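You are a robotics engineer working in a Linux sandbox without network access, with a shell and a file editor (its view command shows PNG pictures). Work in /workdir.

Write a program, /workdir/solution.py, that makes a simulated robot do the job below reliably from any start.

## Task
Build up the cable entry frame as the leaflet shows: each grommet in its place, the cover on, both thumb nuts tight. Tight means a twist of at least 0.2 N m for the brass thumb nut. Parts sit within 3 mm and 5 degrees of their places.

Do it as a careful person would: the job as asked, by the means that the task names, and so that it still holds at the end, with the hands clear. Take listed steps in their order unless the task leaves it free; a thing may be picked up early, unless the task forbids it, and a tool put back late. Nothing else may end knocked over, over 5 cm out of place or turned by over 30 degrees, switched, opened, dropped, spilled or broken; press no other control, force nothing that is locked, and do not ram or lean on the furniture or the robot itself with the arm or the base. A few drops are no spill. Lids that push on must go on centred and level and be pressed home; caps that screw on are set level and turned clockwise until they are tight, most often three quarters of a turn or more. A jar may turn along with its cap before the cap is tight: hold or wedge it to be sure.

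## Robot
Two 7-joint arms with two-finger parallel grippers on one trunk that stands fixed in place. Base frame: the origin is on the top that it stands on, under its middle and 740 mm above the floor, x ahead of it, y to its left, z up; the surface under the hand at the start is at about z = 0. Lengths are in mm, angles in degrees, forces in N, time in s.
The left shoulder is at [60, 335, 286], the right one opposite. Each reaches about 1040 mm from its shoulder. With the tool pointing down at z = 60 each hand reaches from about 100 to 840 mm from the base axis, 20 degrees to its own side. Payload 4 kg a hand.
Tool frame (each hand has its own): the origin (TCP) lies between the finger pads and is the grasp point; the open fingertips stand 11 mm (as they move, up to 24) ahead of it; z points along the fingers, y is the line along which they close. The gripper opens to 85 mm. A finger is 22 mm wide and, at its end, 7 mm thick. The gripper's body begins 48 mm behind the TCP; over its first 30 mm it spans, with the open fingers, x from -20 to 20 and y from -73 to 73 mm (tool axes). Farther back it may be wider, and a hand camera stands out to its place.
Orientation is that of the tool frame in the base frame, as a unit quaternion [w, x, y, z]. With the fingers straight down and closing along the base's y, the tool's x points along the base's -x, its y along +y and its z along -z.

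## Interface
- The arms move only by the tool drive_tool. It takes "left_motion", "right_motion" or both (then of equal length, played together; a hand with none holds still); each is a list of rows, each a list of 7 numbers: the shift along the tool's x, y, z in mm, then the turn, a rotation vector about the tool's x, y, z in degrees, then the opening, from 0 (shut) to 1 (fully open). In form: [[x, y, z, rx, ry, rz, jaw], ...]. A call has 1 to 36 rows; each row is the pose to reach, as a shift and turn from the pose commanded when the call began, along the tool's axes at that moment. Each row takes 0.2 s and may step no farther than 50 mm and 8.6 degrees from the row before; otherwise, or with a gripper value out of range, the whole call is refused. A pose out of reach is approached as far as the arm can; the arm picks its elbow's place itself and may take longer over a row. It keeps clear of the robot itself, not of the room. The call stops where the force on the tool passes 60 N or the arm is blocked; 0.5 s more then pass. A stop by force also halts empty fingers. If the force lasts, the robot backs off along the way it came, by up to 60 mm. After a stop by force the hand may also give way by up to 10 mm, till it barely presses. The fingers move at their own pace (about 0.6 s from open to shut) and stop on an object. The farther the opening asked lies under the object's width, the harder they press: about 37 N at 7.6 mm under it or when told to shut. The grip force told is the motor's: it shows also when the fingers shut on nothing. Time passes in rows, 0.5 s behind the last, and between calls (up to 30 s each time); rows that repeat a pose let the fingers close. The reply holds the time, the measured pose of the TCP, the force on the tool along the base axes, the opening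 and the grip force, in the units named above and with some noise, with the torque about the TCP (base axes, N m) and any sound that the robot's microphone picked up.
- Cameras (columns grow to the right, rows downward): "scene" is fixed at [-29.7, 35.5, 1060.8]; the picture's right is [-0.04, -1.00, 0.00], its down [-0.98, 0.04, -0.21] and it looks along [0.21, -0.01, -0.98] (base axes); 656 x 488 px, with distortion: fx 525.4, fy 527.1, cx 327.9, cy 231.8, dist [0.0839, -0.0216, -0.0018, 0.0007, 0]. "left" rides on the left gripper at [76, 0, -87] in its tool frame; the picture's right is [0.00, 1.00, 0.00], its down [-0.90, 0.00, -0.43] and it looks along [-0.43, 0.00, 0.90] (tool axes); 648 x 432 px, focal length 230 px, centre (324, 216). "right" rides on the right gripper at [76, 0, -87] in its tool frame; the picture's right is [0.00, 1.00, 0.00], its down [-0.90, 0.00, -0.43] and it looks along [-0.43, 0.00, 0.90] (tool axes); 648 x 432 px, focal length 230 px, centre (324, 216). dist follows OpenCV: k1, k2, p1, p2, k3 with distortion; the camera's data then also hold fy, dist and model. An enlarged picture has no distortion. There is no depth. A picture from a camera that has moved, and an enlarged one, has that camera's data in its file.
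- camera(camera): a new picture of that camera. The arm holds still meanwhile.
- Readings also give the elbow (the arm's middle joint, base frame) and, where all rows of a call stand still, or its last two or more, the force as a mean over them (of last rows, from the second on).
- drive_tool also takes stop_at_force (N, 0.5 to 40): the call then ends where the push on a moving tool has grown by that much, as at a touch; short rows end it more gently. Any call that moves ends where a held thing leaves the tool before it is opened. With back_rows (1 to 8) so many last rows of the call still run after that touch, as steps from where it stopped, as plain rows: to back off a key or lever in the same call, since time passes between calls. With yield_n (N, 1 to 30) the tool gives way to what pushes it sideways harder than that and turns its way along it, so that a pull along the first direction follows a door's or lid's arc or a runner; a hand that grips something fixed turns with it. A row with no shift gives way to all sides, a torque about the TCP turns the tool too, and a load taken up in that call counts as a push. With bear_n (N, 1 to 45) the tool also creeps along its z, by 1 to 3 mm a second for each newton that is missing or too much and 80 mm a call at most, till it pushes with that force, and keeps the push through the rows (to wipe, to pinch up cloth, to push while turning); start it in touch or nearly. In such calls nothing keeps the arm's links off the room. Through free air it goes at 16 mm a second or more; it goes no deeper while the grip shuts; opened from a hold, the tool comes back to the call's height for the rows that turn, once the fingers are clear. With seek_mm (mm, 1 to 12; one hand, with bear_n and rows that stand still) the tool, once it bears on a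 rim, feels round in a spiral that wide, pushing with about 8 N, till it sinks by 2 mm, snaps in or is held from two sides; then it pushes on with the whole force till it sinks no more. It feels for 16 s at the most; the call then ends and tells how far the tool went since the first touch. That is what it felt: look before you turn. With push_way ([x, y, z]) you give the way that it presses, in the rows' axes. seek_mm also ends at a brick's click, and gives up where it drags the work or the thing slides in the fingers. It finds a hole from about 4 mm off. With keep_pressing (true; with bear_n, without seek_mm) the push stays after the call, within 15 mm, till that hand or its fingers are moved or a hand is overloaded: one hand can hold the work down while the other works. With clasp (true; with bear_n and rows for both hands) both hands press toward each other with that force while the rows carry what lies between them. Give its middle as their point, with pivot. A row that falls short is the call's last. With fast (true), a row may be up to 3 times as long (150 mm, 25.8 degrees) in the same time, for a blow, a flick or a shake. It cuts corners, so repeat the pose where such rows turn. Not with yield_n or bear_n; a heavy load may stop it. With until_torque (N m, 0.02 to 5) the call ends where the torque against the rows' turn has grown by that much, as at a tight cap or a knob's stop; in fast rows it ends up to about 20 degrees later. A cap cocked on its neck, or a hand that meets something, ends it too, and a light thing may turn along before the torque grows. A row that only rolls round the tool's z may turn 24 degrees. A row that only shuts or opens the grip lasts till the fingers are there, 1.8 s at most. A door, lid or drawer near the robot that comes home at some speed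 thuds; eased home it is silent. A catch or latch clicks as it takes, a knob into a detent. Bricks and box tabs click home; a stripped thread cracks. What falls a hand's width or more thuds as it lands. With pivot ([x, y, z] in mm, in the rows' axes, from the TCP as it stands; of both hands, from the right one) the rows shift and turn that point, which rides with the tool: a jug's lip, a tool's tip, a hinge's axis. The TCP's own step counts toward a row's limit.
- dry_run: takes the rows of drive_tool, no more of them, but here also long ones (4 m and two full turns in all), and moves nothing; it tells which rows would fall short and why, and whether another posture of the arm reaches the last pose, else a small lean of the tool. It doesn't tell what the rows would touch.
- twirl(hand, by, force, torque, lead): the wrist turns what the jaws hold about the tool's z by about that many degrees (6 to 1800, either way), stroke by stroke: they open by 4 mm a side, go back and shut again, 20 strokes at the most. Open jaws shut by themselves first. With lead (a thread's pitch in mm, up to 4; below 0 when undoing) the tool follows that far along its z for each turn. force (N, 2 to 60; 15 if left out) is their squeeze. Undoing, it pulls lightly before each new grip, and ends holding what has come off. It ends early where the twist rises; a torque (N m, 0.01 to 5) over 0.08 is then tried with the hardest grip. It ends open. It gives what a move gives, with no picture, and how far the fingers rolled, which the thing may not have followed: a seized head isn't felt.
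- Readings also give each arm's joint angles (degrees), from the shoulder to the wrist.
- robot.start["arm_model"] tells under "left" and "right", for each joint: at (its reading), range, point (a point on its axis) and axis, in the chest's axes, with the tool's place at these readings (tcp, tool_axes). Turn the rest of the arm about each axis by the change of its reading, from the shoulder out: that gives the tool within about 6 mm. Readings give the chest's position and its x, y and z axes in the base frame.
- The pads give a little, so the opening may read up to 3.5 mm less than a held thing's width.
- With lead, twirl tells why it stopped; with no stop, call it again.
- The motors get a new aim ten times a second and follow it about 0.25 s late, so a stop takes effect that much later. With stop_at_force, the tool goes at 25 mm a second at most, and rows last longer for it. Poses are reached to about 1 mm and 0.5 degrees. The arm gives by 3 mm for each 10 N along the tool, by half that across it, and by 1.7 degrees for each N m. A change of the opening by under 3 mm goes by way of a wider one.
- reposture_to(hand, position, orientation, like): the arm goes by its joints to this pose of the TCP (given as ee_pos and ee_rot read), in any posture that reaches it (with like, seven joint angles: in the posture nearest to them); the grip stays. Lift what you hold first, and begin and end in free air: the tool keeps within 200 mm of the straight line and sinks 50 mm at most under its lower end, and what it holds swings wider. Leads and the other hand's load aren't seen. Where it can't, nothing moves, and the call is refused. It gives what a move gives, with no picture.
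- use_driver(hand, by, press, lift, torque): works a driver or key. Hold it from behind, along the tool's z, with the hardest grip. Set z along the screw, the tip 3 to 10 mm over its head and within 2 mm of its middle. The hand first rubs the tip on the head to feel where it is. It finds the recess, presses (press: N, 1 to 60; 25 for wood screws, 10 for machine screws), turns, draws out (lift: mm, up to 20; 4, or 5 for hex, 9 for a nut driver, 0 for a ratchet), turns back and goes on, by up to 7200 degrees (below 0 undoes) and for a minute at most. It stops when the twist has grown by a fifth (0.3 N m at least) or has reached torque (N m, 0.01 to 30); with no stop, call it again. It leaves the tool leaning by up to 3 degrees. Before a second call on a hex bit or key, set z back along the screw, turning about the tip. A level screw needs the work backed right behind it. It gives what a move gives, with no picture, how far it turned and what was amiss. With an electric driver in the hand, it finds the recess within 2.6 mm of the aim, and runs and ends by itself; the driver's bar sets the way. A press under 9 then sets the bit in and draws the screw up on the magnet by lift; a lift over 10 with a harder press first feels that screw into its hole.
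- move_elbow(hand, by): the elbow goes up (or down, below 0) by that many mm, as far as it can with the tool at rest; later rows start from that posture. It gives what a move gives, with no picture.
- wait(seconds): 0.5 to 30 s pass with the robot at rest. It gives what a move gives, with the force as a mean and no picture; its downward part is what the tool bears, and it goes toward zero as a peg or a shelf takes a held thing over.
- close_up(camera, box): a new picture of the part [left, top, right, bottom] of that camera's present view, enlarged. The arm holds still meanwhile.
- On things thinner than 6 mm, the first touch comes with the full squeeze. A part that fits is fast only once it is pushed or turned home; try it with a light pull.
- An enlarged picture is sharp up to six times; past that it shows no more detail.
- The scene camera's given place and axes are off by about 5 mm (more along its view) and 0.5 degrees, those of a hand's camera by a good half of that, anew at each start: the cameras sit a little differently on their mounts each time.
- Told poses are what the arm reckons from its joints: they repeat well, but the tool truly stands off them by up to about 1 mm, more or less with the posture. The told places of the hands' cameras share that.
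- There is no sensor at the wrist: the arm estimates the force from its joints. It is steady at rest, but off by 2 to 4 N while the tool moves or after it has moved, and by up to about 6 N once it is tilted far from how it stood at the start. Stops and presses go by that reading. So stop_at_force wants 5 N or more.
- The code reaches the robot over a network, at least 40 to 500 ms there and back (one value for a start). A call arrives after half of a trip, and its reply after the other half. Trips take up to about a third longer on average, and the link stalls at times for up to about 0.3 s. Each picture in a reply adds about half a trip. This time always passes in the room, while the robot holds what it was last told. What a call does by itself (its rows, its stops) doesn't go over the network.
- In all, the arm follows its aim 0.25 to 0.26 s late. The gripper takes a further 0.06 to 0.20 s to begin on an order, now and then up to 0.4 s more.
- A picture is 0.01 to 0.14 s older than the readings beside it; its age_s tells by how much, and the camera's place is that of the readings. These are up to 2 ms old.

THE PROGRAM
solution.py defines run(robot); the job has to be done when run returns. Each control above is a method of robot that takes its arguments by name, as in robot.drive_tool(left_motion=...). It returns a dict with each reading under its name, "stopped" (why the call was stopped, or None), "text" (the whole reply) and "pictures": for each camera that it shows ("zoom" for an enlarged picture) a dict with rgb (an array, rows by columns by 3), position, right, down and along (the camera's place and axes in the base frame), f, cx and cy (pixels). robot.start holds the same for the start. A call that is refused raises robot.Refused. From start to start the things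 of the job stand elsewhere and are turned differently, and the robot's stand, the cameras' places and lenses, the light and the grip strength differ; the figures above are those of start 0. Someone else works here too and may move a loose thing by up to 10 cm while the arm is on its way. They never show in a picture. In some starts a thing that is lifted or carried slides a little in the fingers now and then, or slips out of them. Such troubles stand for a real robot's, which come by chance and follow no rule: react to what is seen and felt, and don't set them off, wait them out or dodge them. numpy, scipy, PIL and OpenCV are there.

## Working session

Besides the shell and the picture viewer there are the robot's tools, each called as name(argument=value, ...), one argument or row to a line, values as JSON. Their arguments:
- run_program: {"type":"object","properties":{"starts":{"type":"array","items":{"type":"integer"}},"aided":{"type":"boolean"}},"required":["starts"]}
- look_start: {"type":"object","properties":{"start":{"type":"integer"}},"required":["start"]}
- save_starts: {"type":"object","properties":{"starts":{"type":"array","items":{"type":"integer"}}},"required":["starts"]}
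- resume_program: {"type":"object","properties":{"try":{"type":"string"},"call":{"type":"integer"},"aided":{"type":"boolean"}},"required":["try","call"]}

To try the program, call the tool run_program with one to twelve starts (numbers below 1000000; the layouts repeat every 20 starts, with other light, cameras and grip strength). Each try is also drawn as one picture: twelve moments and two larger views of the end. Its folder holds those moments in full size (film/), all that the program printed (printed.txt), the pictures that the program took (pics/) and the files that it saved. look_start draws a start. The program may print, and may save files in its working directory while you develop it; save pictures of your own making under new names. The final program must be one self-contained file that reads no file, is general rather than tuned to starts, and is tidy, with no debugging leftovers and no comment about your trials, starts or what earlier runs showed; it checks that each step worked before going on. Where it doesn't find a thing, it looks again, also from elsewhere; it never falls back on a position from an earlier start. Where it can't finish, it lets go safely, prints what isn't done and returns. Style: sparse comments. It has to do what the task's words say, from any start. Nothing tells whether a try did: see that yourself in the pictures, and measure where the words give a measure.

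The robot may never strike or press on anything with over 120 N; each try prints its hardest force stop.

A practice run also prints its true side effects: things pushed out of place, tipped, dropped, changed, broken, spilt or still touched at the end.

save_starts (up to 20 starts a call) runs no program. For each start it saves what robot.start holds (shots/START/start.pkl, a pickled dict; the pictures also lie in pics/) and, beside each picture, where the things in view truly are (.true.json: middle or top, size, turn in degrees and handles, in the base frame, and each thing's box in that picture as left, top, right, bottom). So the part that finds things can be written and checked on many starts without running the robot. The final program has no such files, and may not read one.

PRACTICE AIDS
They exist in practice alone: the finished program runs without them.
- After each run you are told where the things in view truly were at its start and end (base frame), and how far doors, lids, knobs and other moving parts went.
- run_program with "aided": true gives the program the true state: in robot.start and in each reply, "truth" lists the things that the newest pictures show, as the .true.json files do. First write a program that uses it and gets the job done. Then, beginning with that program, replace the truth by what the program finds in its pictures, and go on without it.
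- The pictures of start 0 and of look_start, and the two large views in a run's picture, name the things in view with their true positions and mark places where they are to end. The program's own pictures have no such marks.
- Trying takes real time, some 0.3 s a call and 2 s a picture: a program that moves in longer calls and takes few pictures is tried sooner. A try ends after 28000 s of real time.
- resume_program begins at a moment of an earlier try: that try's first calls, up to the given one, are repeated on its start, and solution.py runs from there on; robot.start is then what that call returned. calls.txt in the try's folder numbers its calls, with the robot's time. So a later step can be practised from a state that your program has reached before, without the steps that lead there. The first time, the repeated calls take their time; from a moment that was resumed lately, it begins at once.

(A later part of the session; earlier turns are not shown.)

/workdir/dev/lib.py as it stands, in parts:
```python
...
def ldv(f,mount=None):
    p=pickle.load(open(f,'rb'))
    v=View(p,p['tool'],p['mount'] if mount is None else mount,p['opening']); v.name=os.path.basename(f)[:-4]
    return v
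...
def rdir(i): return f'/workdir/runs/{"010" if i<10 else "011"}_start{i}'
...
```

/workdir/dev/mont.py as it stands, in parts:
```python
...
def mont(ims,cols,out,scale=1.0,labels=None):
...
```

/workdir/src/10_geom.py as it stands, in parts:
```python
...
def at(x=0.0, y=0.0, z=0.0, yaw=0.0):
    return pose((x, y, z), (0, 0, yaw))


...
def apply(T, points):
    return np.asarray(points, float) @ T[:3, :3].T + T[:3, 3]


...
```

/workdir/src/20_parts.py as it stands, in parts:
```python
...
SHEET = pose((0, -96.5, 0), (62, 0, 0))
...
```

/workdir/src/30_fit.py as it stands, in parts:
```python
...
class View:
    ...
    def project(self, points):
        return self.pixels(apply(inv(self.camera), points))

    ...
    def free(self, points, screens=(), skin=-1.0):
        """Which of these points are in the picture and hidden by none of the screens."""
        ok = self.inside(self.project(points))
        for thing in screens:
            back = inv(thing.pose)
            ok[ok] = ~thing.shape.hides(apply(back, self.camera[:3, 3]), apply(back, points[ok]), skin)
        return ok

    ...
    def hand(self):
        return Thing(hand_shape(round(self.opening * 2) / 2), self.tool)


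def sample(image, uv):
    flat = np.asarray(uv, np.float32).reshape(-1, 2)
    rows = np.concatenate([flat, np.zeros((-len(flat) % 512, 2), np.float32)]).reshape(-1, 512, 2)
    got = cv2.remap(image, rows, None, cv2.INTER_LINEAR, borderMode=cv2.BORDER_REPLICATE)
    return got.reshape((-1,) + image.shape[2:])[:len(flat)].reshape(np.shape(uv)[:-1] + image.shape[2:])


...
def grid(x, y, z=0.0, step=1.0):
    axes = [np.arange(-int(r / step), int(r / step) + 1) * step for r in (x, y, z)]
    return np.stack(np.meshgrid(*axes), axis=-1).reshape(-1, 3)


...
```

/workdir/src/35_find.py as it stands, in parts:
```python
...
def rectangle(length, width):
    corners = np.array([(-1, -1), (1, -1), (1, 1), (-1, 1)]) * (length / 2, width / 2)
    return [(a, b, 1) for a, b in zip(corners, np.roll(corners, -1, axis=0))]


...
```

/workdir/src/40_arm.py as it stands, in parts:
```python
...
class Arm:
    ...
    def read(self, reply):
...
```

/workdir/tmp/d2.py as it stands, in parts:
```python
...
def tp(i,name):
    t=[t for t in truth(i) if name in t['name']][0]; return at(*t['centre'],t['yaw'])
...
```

View /workdir/tmp/a.png

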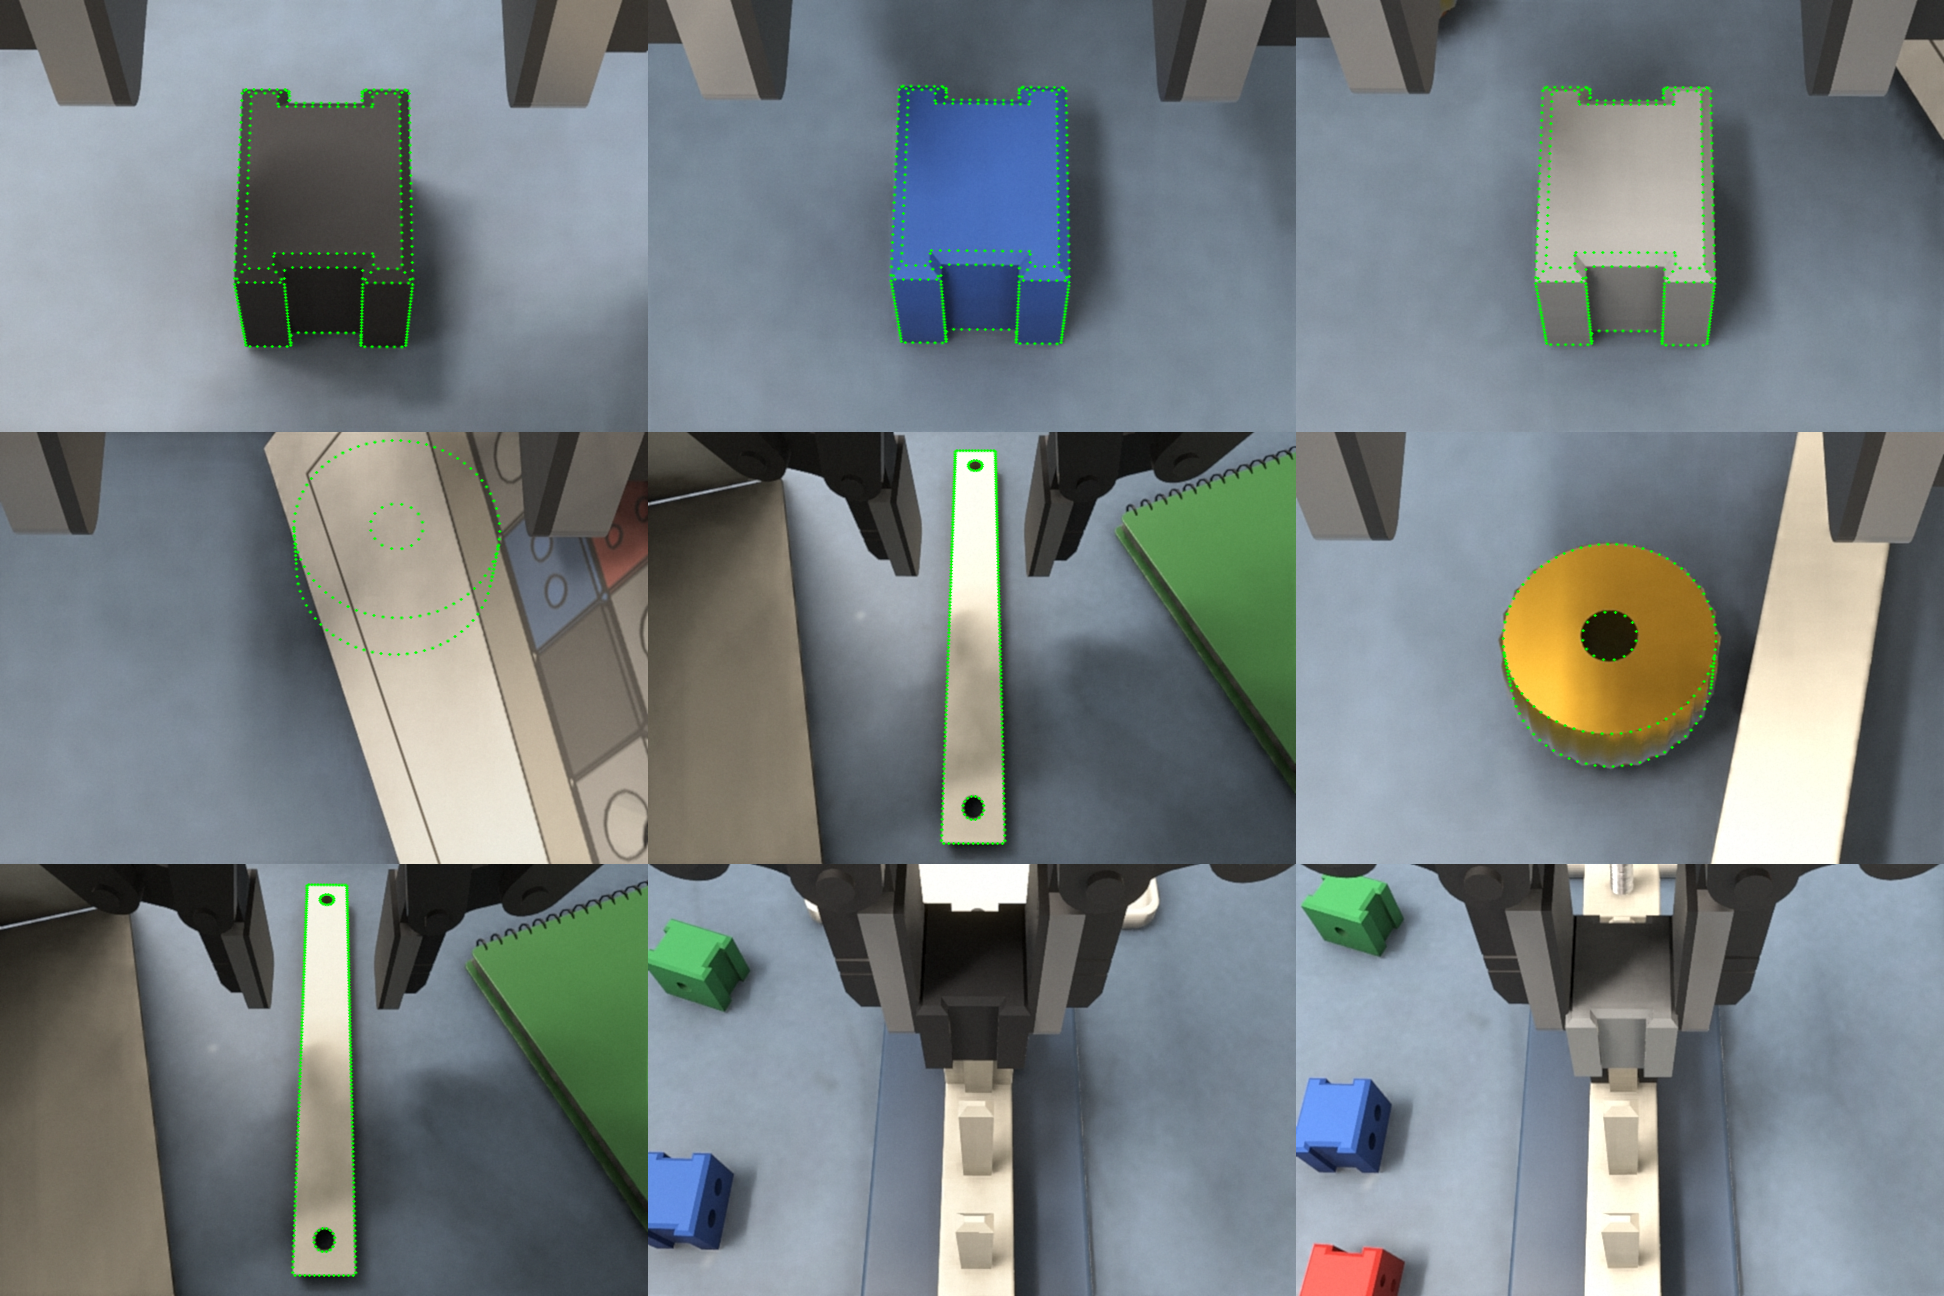

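```bash
cd /workdir && cat > tmp/l3.py <<'E'
exec(open('tmp/d2.py').read().split("\nif __name__")[0])
ims=[]
from collections import defaultdict
D=defaultdict(list)
PAT=[['grey','blue','black','grey','red'],['green','red','grey','blue','black']]
C=np.array([(-68.6+20.1*c,60.8+18*r-2.55*c,0) for r in (0,1) for c in range(5)]+[(-86.6,63.2,0)])
for i in range(20):
    L=at(z=-133)@tp(i,'leaflet')
    for f in sorted(glob.glob(rdir(i)+'/*_leaf.pkl')):
        v=ldv(f)
        P=apply(L@SHEET,C[:,None]+grid(6,6,step=1))
        if not v.free(P.reshape(-1,3),[v.hand()]).all(): continue
        t=np.median(sample(v.tone,v.project(P)),axis=1)
        allt=sample(v.tone,v.project(apply(L@SHEET,grid(75,50,step=2)+[-28,65,0])))
        paper=np.median(allt[allt.sum(1)>np.percentile(allt.sum(1),65)],axis=0)
        for k,n in enumerate(PAT[0]+PAT[1]+['mark']): D[n].append(t[k]-paper)
        X,Y=np.meshgrid(np.arange(-115,60,.4),np.arange(125,0,-.4))
        im=sample(v.rgb,v.project(apply(L@SHEET,np.stack([X,Y,0*X],-1))))[...,::-1].copy()
        for c in C: cv2.rectangle(im,(int((c[0]-6+115)/.4),int((125-c[1]-6)/.4)),(int((c[0]+6+115)/.4),int((125-c[1]+6)/.4)),(0,255,255))
        ims.append(im)
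print(len(ims))
for k in D:
    a=np.array(D[k]); print(k,len(a),np.median(a,0),'lum',np.percentile(a.mean(1),[0,50,100]),'hue',np.percentile(hue(a),[0,50,100],axis=0).T.ravel())
mont(ims[::2][:12],4,'tmp/a.png')
E
python tmp/l3.py
```

```text
18
grey 54 [-0.76 -0.74 -0.72] lum [-0.83 -0.74 -0.67] hue [-0.04 -0.03  0.01 -0.03 -0.02  0.03]
blue 36 [-1.24 -1.06 -0.67] lum [-1.09 -0.99 -0.95] hue [-0.2  -0.18 -0.15 -0.42 -0.39 -0.35]
black 36 [-1.25 -1.23 -1.19] lum [-1.36 -1.22 -1.17] hue [-0.03 -0.02  0.02 -0.05 -0.04  0.  ]
red 36 [-0.57 -1.21 -1.2 ] lum [-1.12 -0.99 -0.94] hue [ 0.59  0.64  0.68 -0.03 -0.02  0.03]
green 18 [-1.23 -0.82 -1.09] lum [-1.12 -1.05 -0.96] hue [-0.43 -0.41 -0.39  0.25  0.26  0.31]
mark 18 [-0.45 -0.91 -1.15] lum [-0.95 -0.83 -0.76] hue [0.37 0.47 0.52 0.14 0.23 0.31]
```

View /workdir/tmp/a.png

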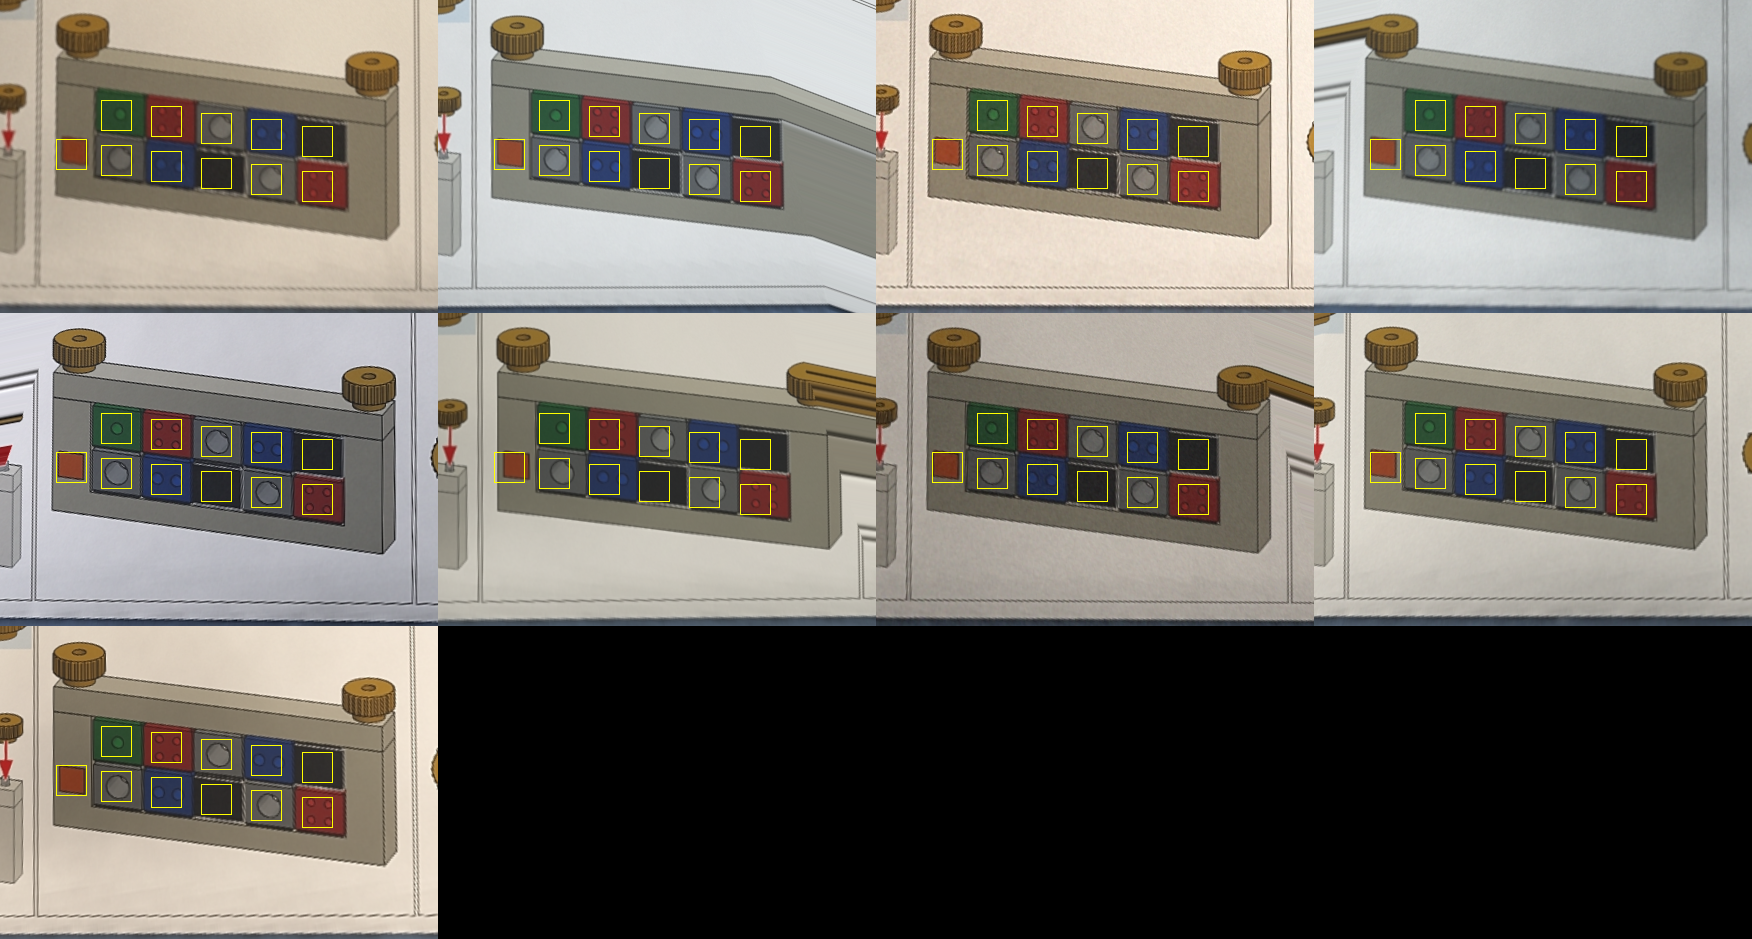

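```bash
cd /workdir && sed -n '/^def run/,$p' runs/008_start0/solution.py; cut -c1-230 runs/008_start0/printed.txt | head -50; echo; cut -c1-250 runs/009_start0/printed.txt | head -30
```

```text
def run(robot):
    a, b = Arm(robot, 'left'), Arm(robot, 'right')
    b.go(hand_pose((300, -520, 330), -90))
    a.go(hand_pose((310, 90, 200), 90), hold=2)
    vs = []
    for j in (85, 34):
        a.go(jaw=j, hold=3)
        vs.append(a.look(corners(pads_shape(a.opening), a.tool), 3))
    a.mount, s = find_mount(vs); print('mount', s, a.mount.tolist())
    F = at(310, 90, 0, -90)
    placed = []
    def pick(shape, T, depth, width, yaw, name, high):
        G = hand_pose(T[:3, 3] + [0, 0, depth], yaw)
        a.go(hand_pose([*a.aim[:2, 3], high], heading(a.aim)[0]), hand_pose([*T[:2, 3], high], yaw), at(z=45) @ G, jaw=width+14, hold=3); st(a, 'hover')
        v = keep(a.look(corners(shape, T), 6), name+'_hover')
        T, s = refine([v], shape, T, (3, 3, .5, .5, .5, 3 if shape is not NUT else .01), [(FRAME, F)]); print('part', T[:3, 3], yaw_of(T), s)
        if shape is not NUT: yaw = yaw + wrap(yaw_of(T)-yaw, 180)
        G = hand_pose(T[:3, 3] + [0, 0, depth], yaw)
        a.go(at(z=25) @ G); a.settle(G, stop_at_force=10); st(a, 'down', G)
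        a.go(jaw=width-9, hold=4); st(a, 'shut')
        H = inv(a.tool) @ T
        a.go(at(z=40) @ G, hold=2)
        return inhand(shape, H, name+'_up')[0]
    def inhand(shape, H, name, extra=None):
        pts = corners(shape, a.tool @ H)
        v = keep(a.look(pts if extra is None else np.r_[pts, extra], 5), name)
        T, s = refine([v], shape, v.tool @ H, (2, 2, 2, 2, 2, 2 if shape is not NUT else .01)); H2 = inv(v.tool) @ T
        D = H2 @ inv(H)
        print(name, 'held', H2[:3, 3], 'was', H[:3, 3], turn_of(D), s)
        return H2, v
    def put(shape, H, local, above, name, zs, high):
        nonlocal F
        if shape is NUT:
            local = local @ at(yaw=90 - heading(F @ local @ inv(H))[0])
        elif abs(wrap(heading(F @ local @ inv(H))[0] - 90)) > 90: local = local @ at(yaw=180)
        G = F @ local @ inv(H)
        a.go(hand_pose([*a.aim[:2, 3], high], heading(a.aim)[0]), hand_pose([*G[:2, 3], high], heading(G)[0]), at(z=above) @ G, hold=3, step=30); st(a, 'above')
        H, v = inhand(shape, H, name+'_above', apply(F @ at(local[0, 3]), [(x, y, z) for x in (-25, 25) for y in (-10, 10) for z in (60, 100)]))
        F2, s = refine([v], FRAME, F, (1, 1, .5, .1, .1, .2), [(shape, v.tool @ H)] + placed); print('frame', F2[:3, 3], yaw_of(F2), s)
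        F = F2
        T = F @ local
        G = T @ inv(H)
        if shape is NUT: G = hand_pose(G[:3, 3], 90); G[:3, 3] += T[:3, 3] - (G @ H)[:3, 3]
        a.settle(at(z=zs[0]) @ G); st(a, 'aligned', at(z=zs[0]) @ G)
        keep(a.look(corners(shape, T), 15), name+'_near')
        for z in zs[1:]:
            ok = a.go(at(z=z) @ G, stop_at_force=12, hold=2); st(a, 'z %.1f' % z, G)
            if not ok: break
        return G, H
    H = pick(COVER, at(570, 321, 6.5, 163), 21, 20, 163, 'cover', 340)
    G, H = put(COVER, H, at(0, 0, POST_TOP+6.5), 40, 'cover', [23, 17, 10, 3, -3], 340)
    a.go(jaw=30, hold=3); st(a, 'open')
    a.go(at(z=80) @ G, hold=2); st(a, 'away')
    placed.append((COVER, F @ at(0, 0, POST_TOP+6.5)))
    keep(a.look(corners(FRAME, F), 5), 'cover_in')
    H = pick(NUT, at(403, 47, 7.5), 21, 25, 90, 'nut', 170)
    G, H = put(NUT, H, at(-STUD_X, 0, STUD_TOP+7.5), 30, 'nut', [3, 0, -2, -4, -6, -8, -10], 170)
    keep(a.look(apply(F, [(-90, -15, 80), (-60, 15, 115)]), 10), 'nut_on')
    for k in range(3):
        r = robot.twirl(hand='left', by=720, force=15, torque=0.3, lead=1.0)
        a.after(r, a.aim); st(a, 'twirl', G); print({k: r[k] for k in r if not k.startswith(('left_', 'right_', 'chest', 'text', 'pictures', 'truth'))})
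        keep(a.look(apply(F, [(-90, -15, 80), (-60, 15, 115)]), 10), f'twirl{k}')

mount 0.8882837676749146 [[0.0037619321943397144, -0.9021579501745225, -0.43138947692667434, 72.32327448235186], [0.9999922393166611, 0.0038986618160126146, 0.000567223495020915, -1.8244554347574355], [0.0011701164959647833, -0.43
hover t 18.0 p [569.  322.1  72.9]  yaw 162.9 [0.11 0.02] F [ 1.2 -1.   1.8] T [0.11 0.23 0.12] o 33.6 g 0.2 q7 17.8  
part [569.96 321.21   6.65] 163.0928536967921 0.951018080569411
down t 25.0 p [570.3 321.3  27.5] err [ 0.34  0.09 -0.15] yaw 162.9 [0.1  0.13] F [1.2 0.4 0.6] T [-0.14  0.2   0.03] o 33.6 g 0.2 q7 19.0  
shut t 27.0 p [570.4 321.4  27.5]  yaw 162.9 [0.1  0.13] F [0.6 0.5 0.8] T [-0.19  0.18  0.03] o 19.9 g 30.3 q7 19.0  
cover_up held [-0.55  0.04 20.6 ] was [-0.41  0.27 20.85] [ 0.13 -0.04  0.14] 0.9807917680639722
above t 36.3 p [310.1  89.5 145.2]  yaw 89.9 [0.32 0.  ] F [ 0.5 -0.1  1.4] T [-0.02  0.13  0.15] o 19.9 g 29.7 q7 36.7  
cover_above held [-0.5   0.01 20.39] was [-0.55  0.04 20.6 ] [ 0.05 -0.17  0.04] 0.8349537515870332
frame [310.  90.   0.] -89.99999999999999 0.0
aligned t 40.6 p [309.8  89.5 128.1] err [-0.3  -0.07 -0.29] yaw 89.9 [0.32 0.49] F [0.3 0.8 1.3] T [-0.09  0.11  0.09] o 19.9 g 29.7 q7 36.0  
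z 17.0 t 42.1 p [310.   89.1 122. ] err [-0.1  -0.47 16.61] yaw 89.8 [0.32 0.  ] F [ 1.4 -0.4  1.4] T [-0.03  0.38  0.13] o 19.9 g 30.7 q7 35.0  
z 10.0 t 43.4 p [309.6  90.1 115. ] err [-0.5   0.53  9.61] yaw 89.8 [0.32 0.  ] F [ 1.5 -1.3 -0.4] T [ 0.17  0.18 -0.06] o 19.9 g 30.9 q7 34.6  
z 3.0 t 44.7 p [310.4  89.6 108.3] err [0.3  0.03 2.91] yaw 89.8 [0.32 0.  ] F [ 0.1 -0.4 -0.1] T [ 0.14  0.04 -0.08] o 19.9 g 30.4 q7 34.1  
z -3.0 t 46.0 p [310.6  89.  105.9] err [ 0.5  -0.57  0.51] yaw 90.2 [-0.08  0.24] F [0.5 1.7 8.4] T [0.05 0.19 0.19] o 19.9 g 30.6 q7 33.4  
open t 48.1 p [310.7  88.8 105.9]  yaw 90.2 [-0.08  0.24] F [1.2 0.2 0.4] T [-0.06  0.11  0.08] o 30.1 g 0.1 q7 33.5  
away t 49.5 p [309.2  90.2 181.5]  yaw 90.1 [0.4  0.08] F [ 0.4 -0.2  1.7] T [-0.02  0.07 -0.15] o 30.1 g 0.0 q7 38.7  
hover t 52.4 p [402.9  46.2  73.9]  yaw 90.2 [-0.08  0.08] F [ 0.4 -0.8  2.1] T [ 0.07 -0.05  0.07] o 38.8 g 0.1 q7 36.9  
part [402.66  46.89   7.32] 4.298660270891683e-05 0.9587458319752168
down t 57.3 p [402.5  47.   28.1] err [-0.16  0.11 -0.22] yaw 90.2 [0.   0.16] F [ 0.8 -0.4  0.2] T [0.03 0.11 0.1 ] o 38.8 g 0.1 q7 35.2  
shut t 59.2 p [402.5  46.8  28.3]  yaw 90.1 [-0.08 -0.24] F [-0.1 -0.7  1.6] T [-0.03 -0.03  0.05] o 25.9 g 32.9 q7 34.9  
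nut_up held [-0.5   0.02 21.01] was [ 0.   -0.13 20.98] [-0.01  0.49  0.  ] 0.9824204179381325
above t 63.9 p [309.5 164.4 157.7]  yaw 90.1 [-0.08 -1.05] F [ 1.  -0.8  2. ] T [0.14 0.18 0.01] o 25.5 g 31.9 q7 46.9  
nut_above held [-0.7   0.02 21.46] was [-0.5   0.02 21.01] [-0.04  0.17  0.  ] 0.9716634532223055
frame [310.18  89.87  -0.02] -90.00935894307793 0.7634904253840887
aligned t 69.5 p [310.1 163.7 130.5] err [-0.12 -0.46 -0.25] yaw 89.8 [ 0.   -0.32] F [ 0.5 -1.   0. ] T [0.1  0.16 0.03] o 25.5 g 31.6 q7 45.5  
z 0.0 t 70.9 p [310.2 164.7 127.3] err [-0.02  0.54 -0.45] yaw 89.8 [ 0.   -0.32] F [ 0.4 -1.4  1.5] T [ 0.03  0.04 -0.14] o 25.5 g 31.0 q7 45.4  
z -2.0 t 72.2 p [310.3 164.5 126.2] err [ 0.08  0.34 -1.55] yaw 89.8 [ 0. -0.] F [0.8 1.9 2.8] T [0.08 0.09 0.04] o 25.2 g 31.5 q7 45.8  
z -4.0 t 73.4 p [310.3 164.6 126.2] err [ 0.08  0.44 -1.55] yaw 89.8 [ 0. -0.] F [-0.7  1.4  7.1] T [0.06 0.08 0.07] o 25.2 g 31.1 q7 45.9  
z -6.0 t 74.6 p [310.3 164.4 126.1] err [ 0.08  0.24 -1.65] yaw 90.2 [-0.08 -0.08] F [-2.1  3.9 14.6] T [ 0.25  0.11 -0.05] o 25.2 g 31.7 q7 45.2  
twirl t 124.1 p [310.4 164.3 124.3] err [ 0.18  0.14 -3.45] yaw -89.8 [-0.16  0.  ] F [ 0.7 -0.7  0. ] T [ 0.12  0.04 -0.04] o 38.5 g 0.1 q7 170.9  
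{'stopped': None, 'time_s': 124.1, 'fingers rolled': 720.0, 'strokes': 5}
twirl t 182.6 p [310.1 164.6 121.6] err [-0.12  0.44 -6.15] yaw -90.2 [ 0.16 -0.16] F [1.  0.2 2. ] T [-0.06  0.19  0.17] o 38.5 g 0.0 q7 170.8  
{'stopped': None, 'time_s': 182.6, 'fingers rolled': 720.0, 'strokes': 5}
twirl t 241.5 p [310.1 164.1 119.5] err [-0.12 -0.06 -8.25] yaw -90.6 [ 0.16 -0.32] F [ 0.9 -0.8  1.1] T [ 0.26  0.16 -0.05] o 38.5 g 0.1 q7 170.8  
{'stopped': None, 'time_s': 241.5, 'fingers rolled': 720.0, 'strokes': 5}

['stopped', 'text', 'time_s', 'left_ee_pos', 'left_ee_rot', 'left_force', 'left_mean force', 'left_torque', 'left_opening', 'left_grasp_force', 'left_joint angles', 'left_elbow', 'right_ee_pos', 'right_ee_rot', 'right_force', 'right_mean force', 'rig
ease 75.7 [310.4, 164.4, 126.1] [-1.3, 3.2, 9.4] [0.29, -0.04, 0.04] 25.2 31.3 45.0 None {"left joints allow a turn about the tool's z of": [210.0, -320.0]}
back 79.0 [310.4, 164.3, 122.9] [-0.1, 0.6, 1.1] [0.0, -0.05, -0.02] 25.5 32.0 -84.3 None {"left joints allow a turn about the tool's z of": [360.0, -120.0]}
fwd 83.5 [310.5, 164.5, 121.9] [-2.1, 2.3, -2.6] [0.05, 0.01, -0.05] 25.5 30.9 97.6 None {"left joints allow a turn about the tool's z of": [110.0, -360.0]}
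open 89.4 [310.6, 163.9, 122.3] [-0.2, -0.6, 1.3] [0.05, -0.04, 0.0] 34.3 0.1 -85.3 None {"left joints allow a turn about the tool's z of": [360.0, -120.0]}
fwd 94.9 [310.6, 164.4, 121.5] [-2.6, 2.8, 0.9] [0.14, -0.03, -0.1] 25.2 16.7 92.6 None {"left joints allow a turn about the tool's z of": [110.0, -360.0]}
open 100.7 [310.2, 163.5, 121.5] [0.6, -0.2, 1.6] [-0.05, 0.13, 0.01] 34.3 0.0 -87.1 None {"left joints allow a turn about the tool's z of": [360.0, -120.0]}
fwd 106.3 [310.7, 164.4, 120.8] [-1.7, 2.5, 1.1] [0.08, 0.06, -0.03] 25.2 14.3 96.3 None {"left joints allow a turn about the tool's z of": [110.0, -360.0]}
open 111.5 [310.3, 163.3, 120.9] [1.1, 0.0, 0.6] [0.04, 0.1, 0.02] 34.3 0.0 -81.7 None {"left joints allow a turn about the tool's z of": [360.0, -120.0]}
fwd 117.1 [310.9, 164.4, 119.6] [-2.0, 2.8, 0.4] [-0.04, 0.12, 0.05] 25.2 14.1 100.1 None {"left joints allow a turn about the tool's z of": [110.0, -360.0]}
open 122.5 [310.1, 162.8, 120.4] [1.4, -0.2, 1.4] [0.02, 0.15, -0.08] 34.3 0.1 -83.9 None {"left joints allow a turn about the tool's z of": [360.0, -120.0]}
fwd 128.0 [311.0, 164.4, 119.3] [-1.5, 2.8, 1.3] [0.04, 0.09, -0.05] 25.2 15.0 100.2 None {"left joints allow a turn about the tool's z of": [110.0, -360.0]}
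open 131.5 [310.2, 163.9, 119.1] [0.8, 0.0, 1.5] [0.0, 0.15, -0.01] 34.3 0.1 28.5 None {"left joints allow a turn about the tool's z of": [260.0, -270.0]}
twirl 189.4 [310.4, 164.9, 116.8] [0.4, 0.5, 1.1] [-0.05, 0.01, -0.07] 38.1 0.0 51.4 the twist at the wrist rose to the torque asked for {'fingers rolled': 665.0, 'strokes': 6}
t_mean force: [1.33, -0.39, 1.01]
right_torque: [0.22, 0.22, 0.0]
right_opening: 85.0
right_grasp_force: 0.2
right_joint angles: [-44.1, -0.1, -5.7, 102.5, 0.0, 77.4, 128.6]
right_elbow: [54.8, -333.0, 707.0]
chest position: [0.2, 0.1, 285.9]
chest axes: [[1.0, 0.0, 0.0], [0.0, 1.0, 0.0], [0.0, 0.0, 1.0]]
fingers rolled: 665.0
strokes: 6
stopped: the twist at the wrist rose to the torque asked for
twirl 200.9 [310.3, 164.8, 116.5] [1.4, 0.4, 1.4] [0.01, 0.24, -0.04] 38.1 0.1 53.3 the twist at the wrist rose to the torque asked for {'fingers rolled': 2.0, 'strokes': 2}
twirl 209.2 [311.1, 164.0, 116.9] [0.3, 0.2, 1.8] [-0.04, 0.07, -0.09] 38.1 0.1 124.6 None {'fingers rolled': 90.0, 'strokes': 2}
twirl 223.0 [310.3, 164.4, 116.8] [1.4, -0.4, 1.5] [-0.03, 0.27, 0.08] 38.1 0.0 148.1 None {'fingers rolled': 90.0, 'strokes': 2}
```

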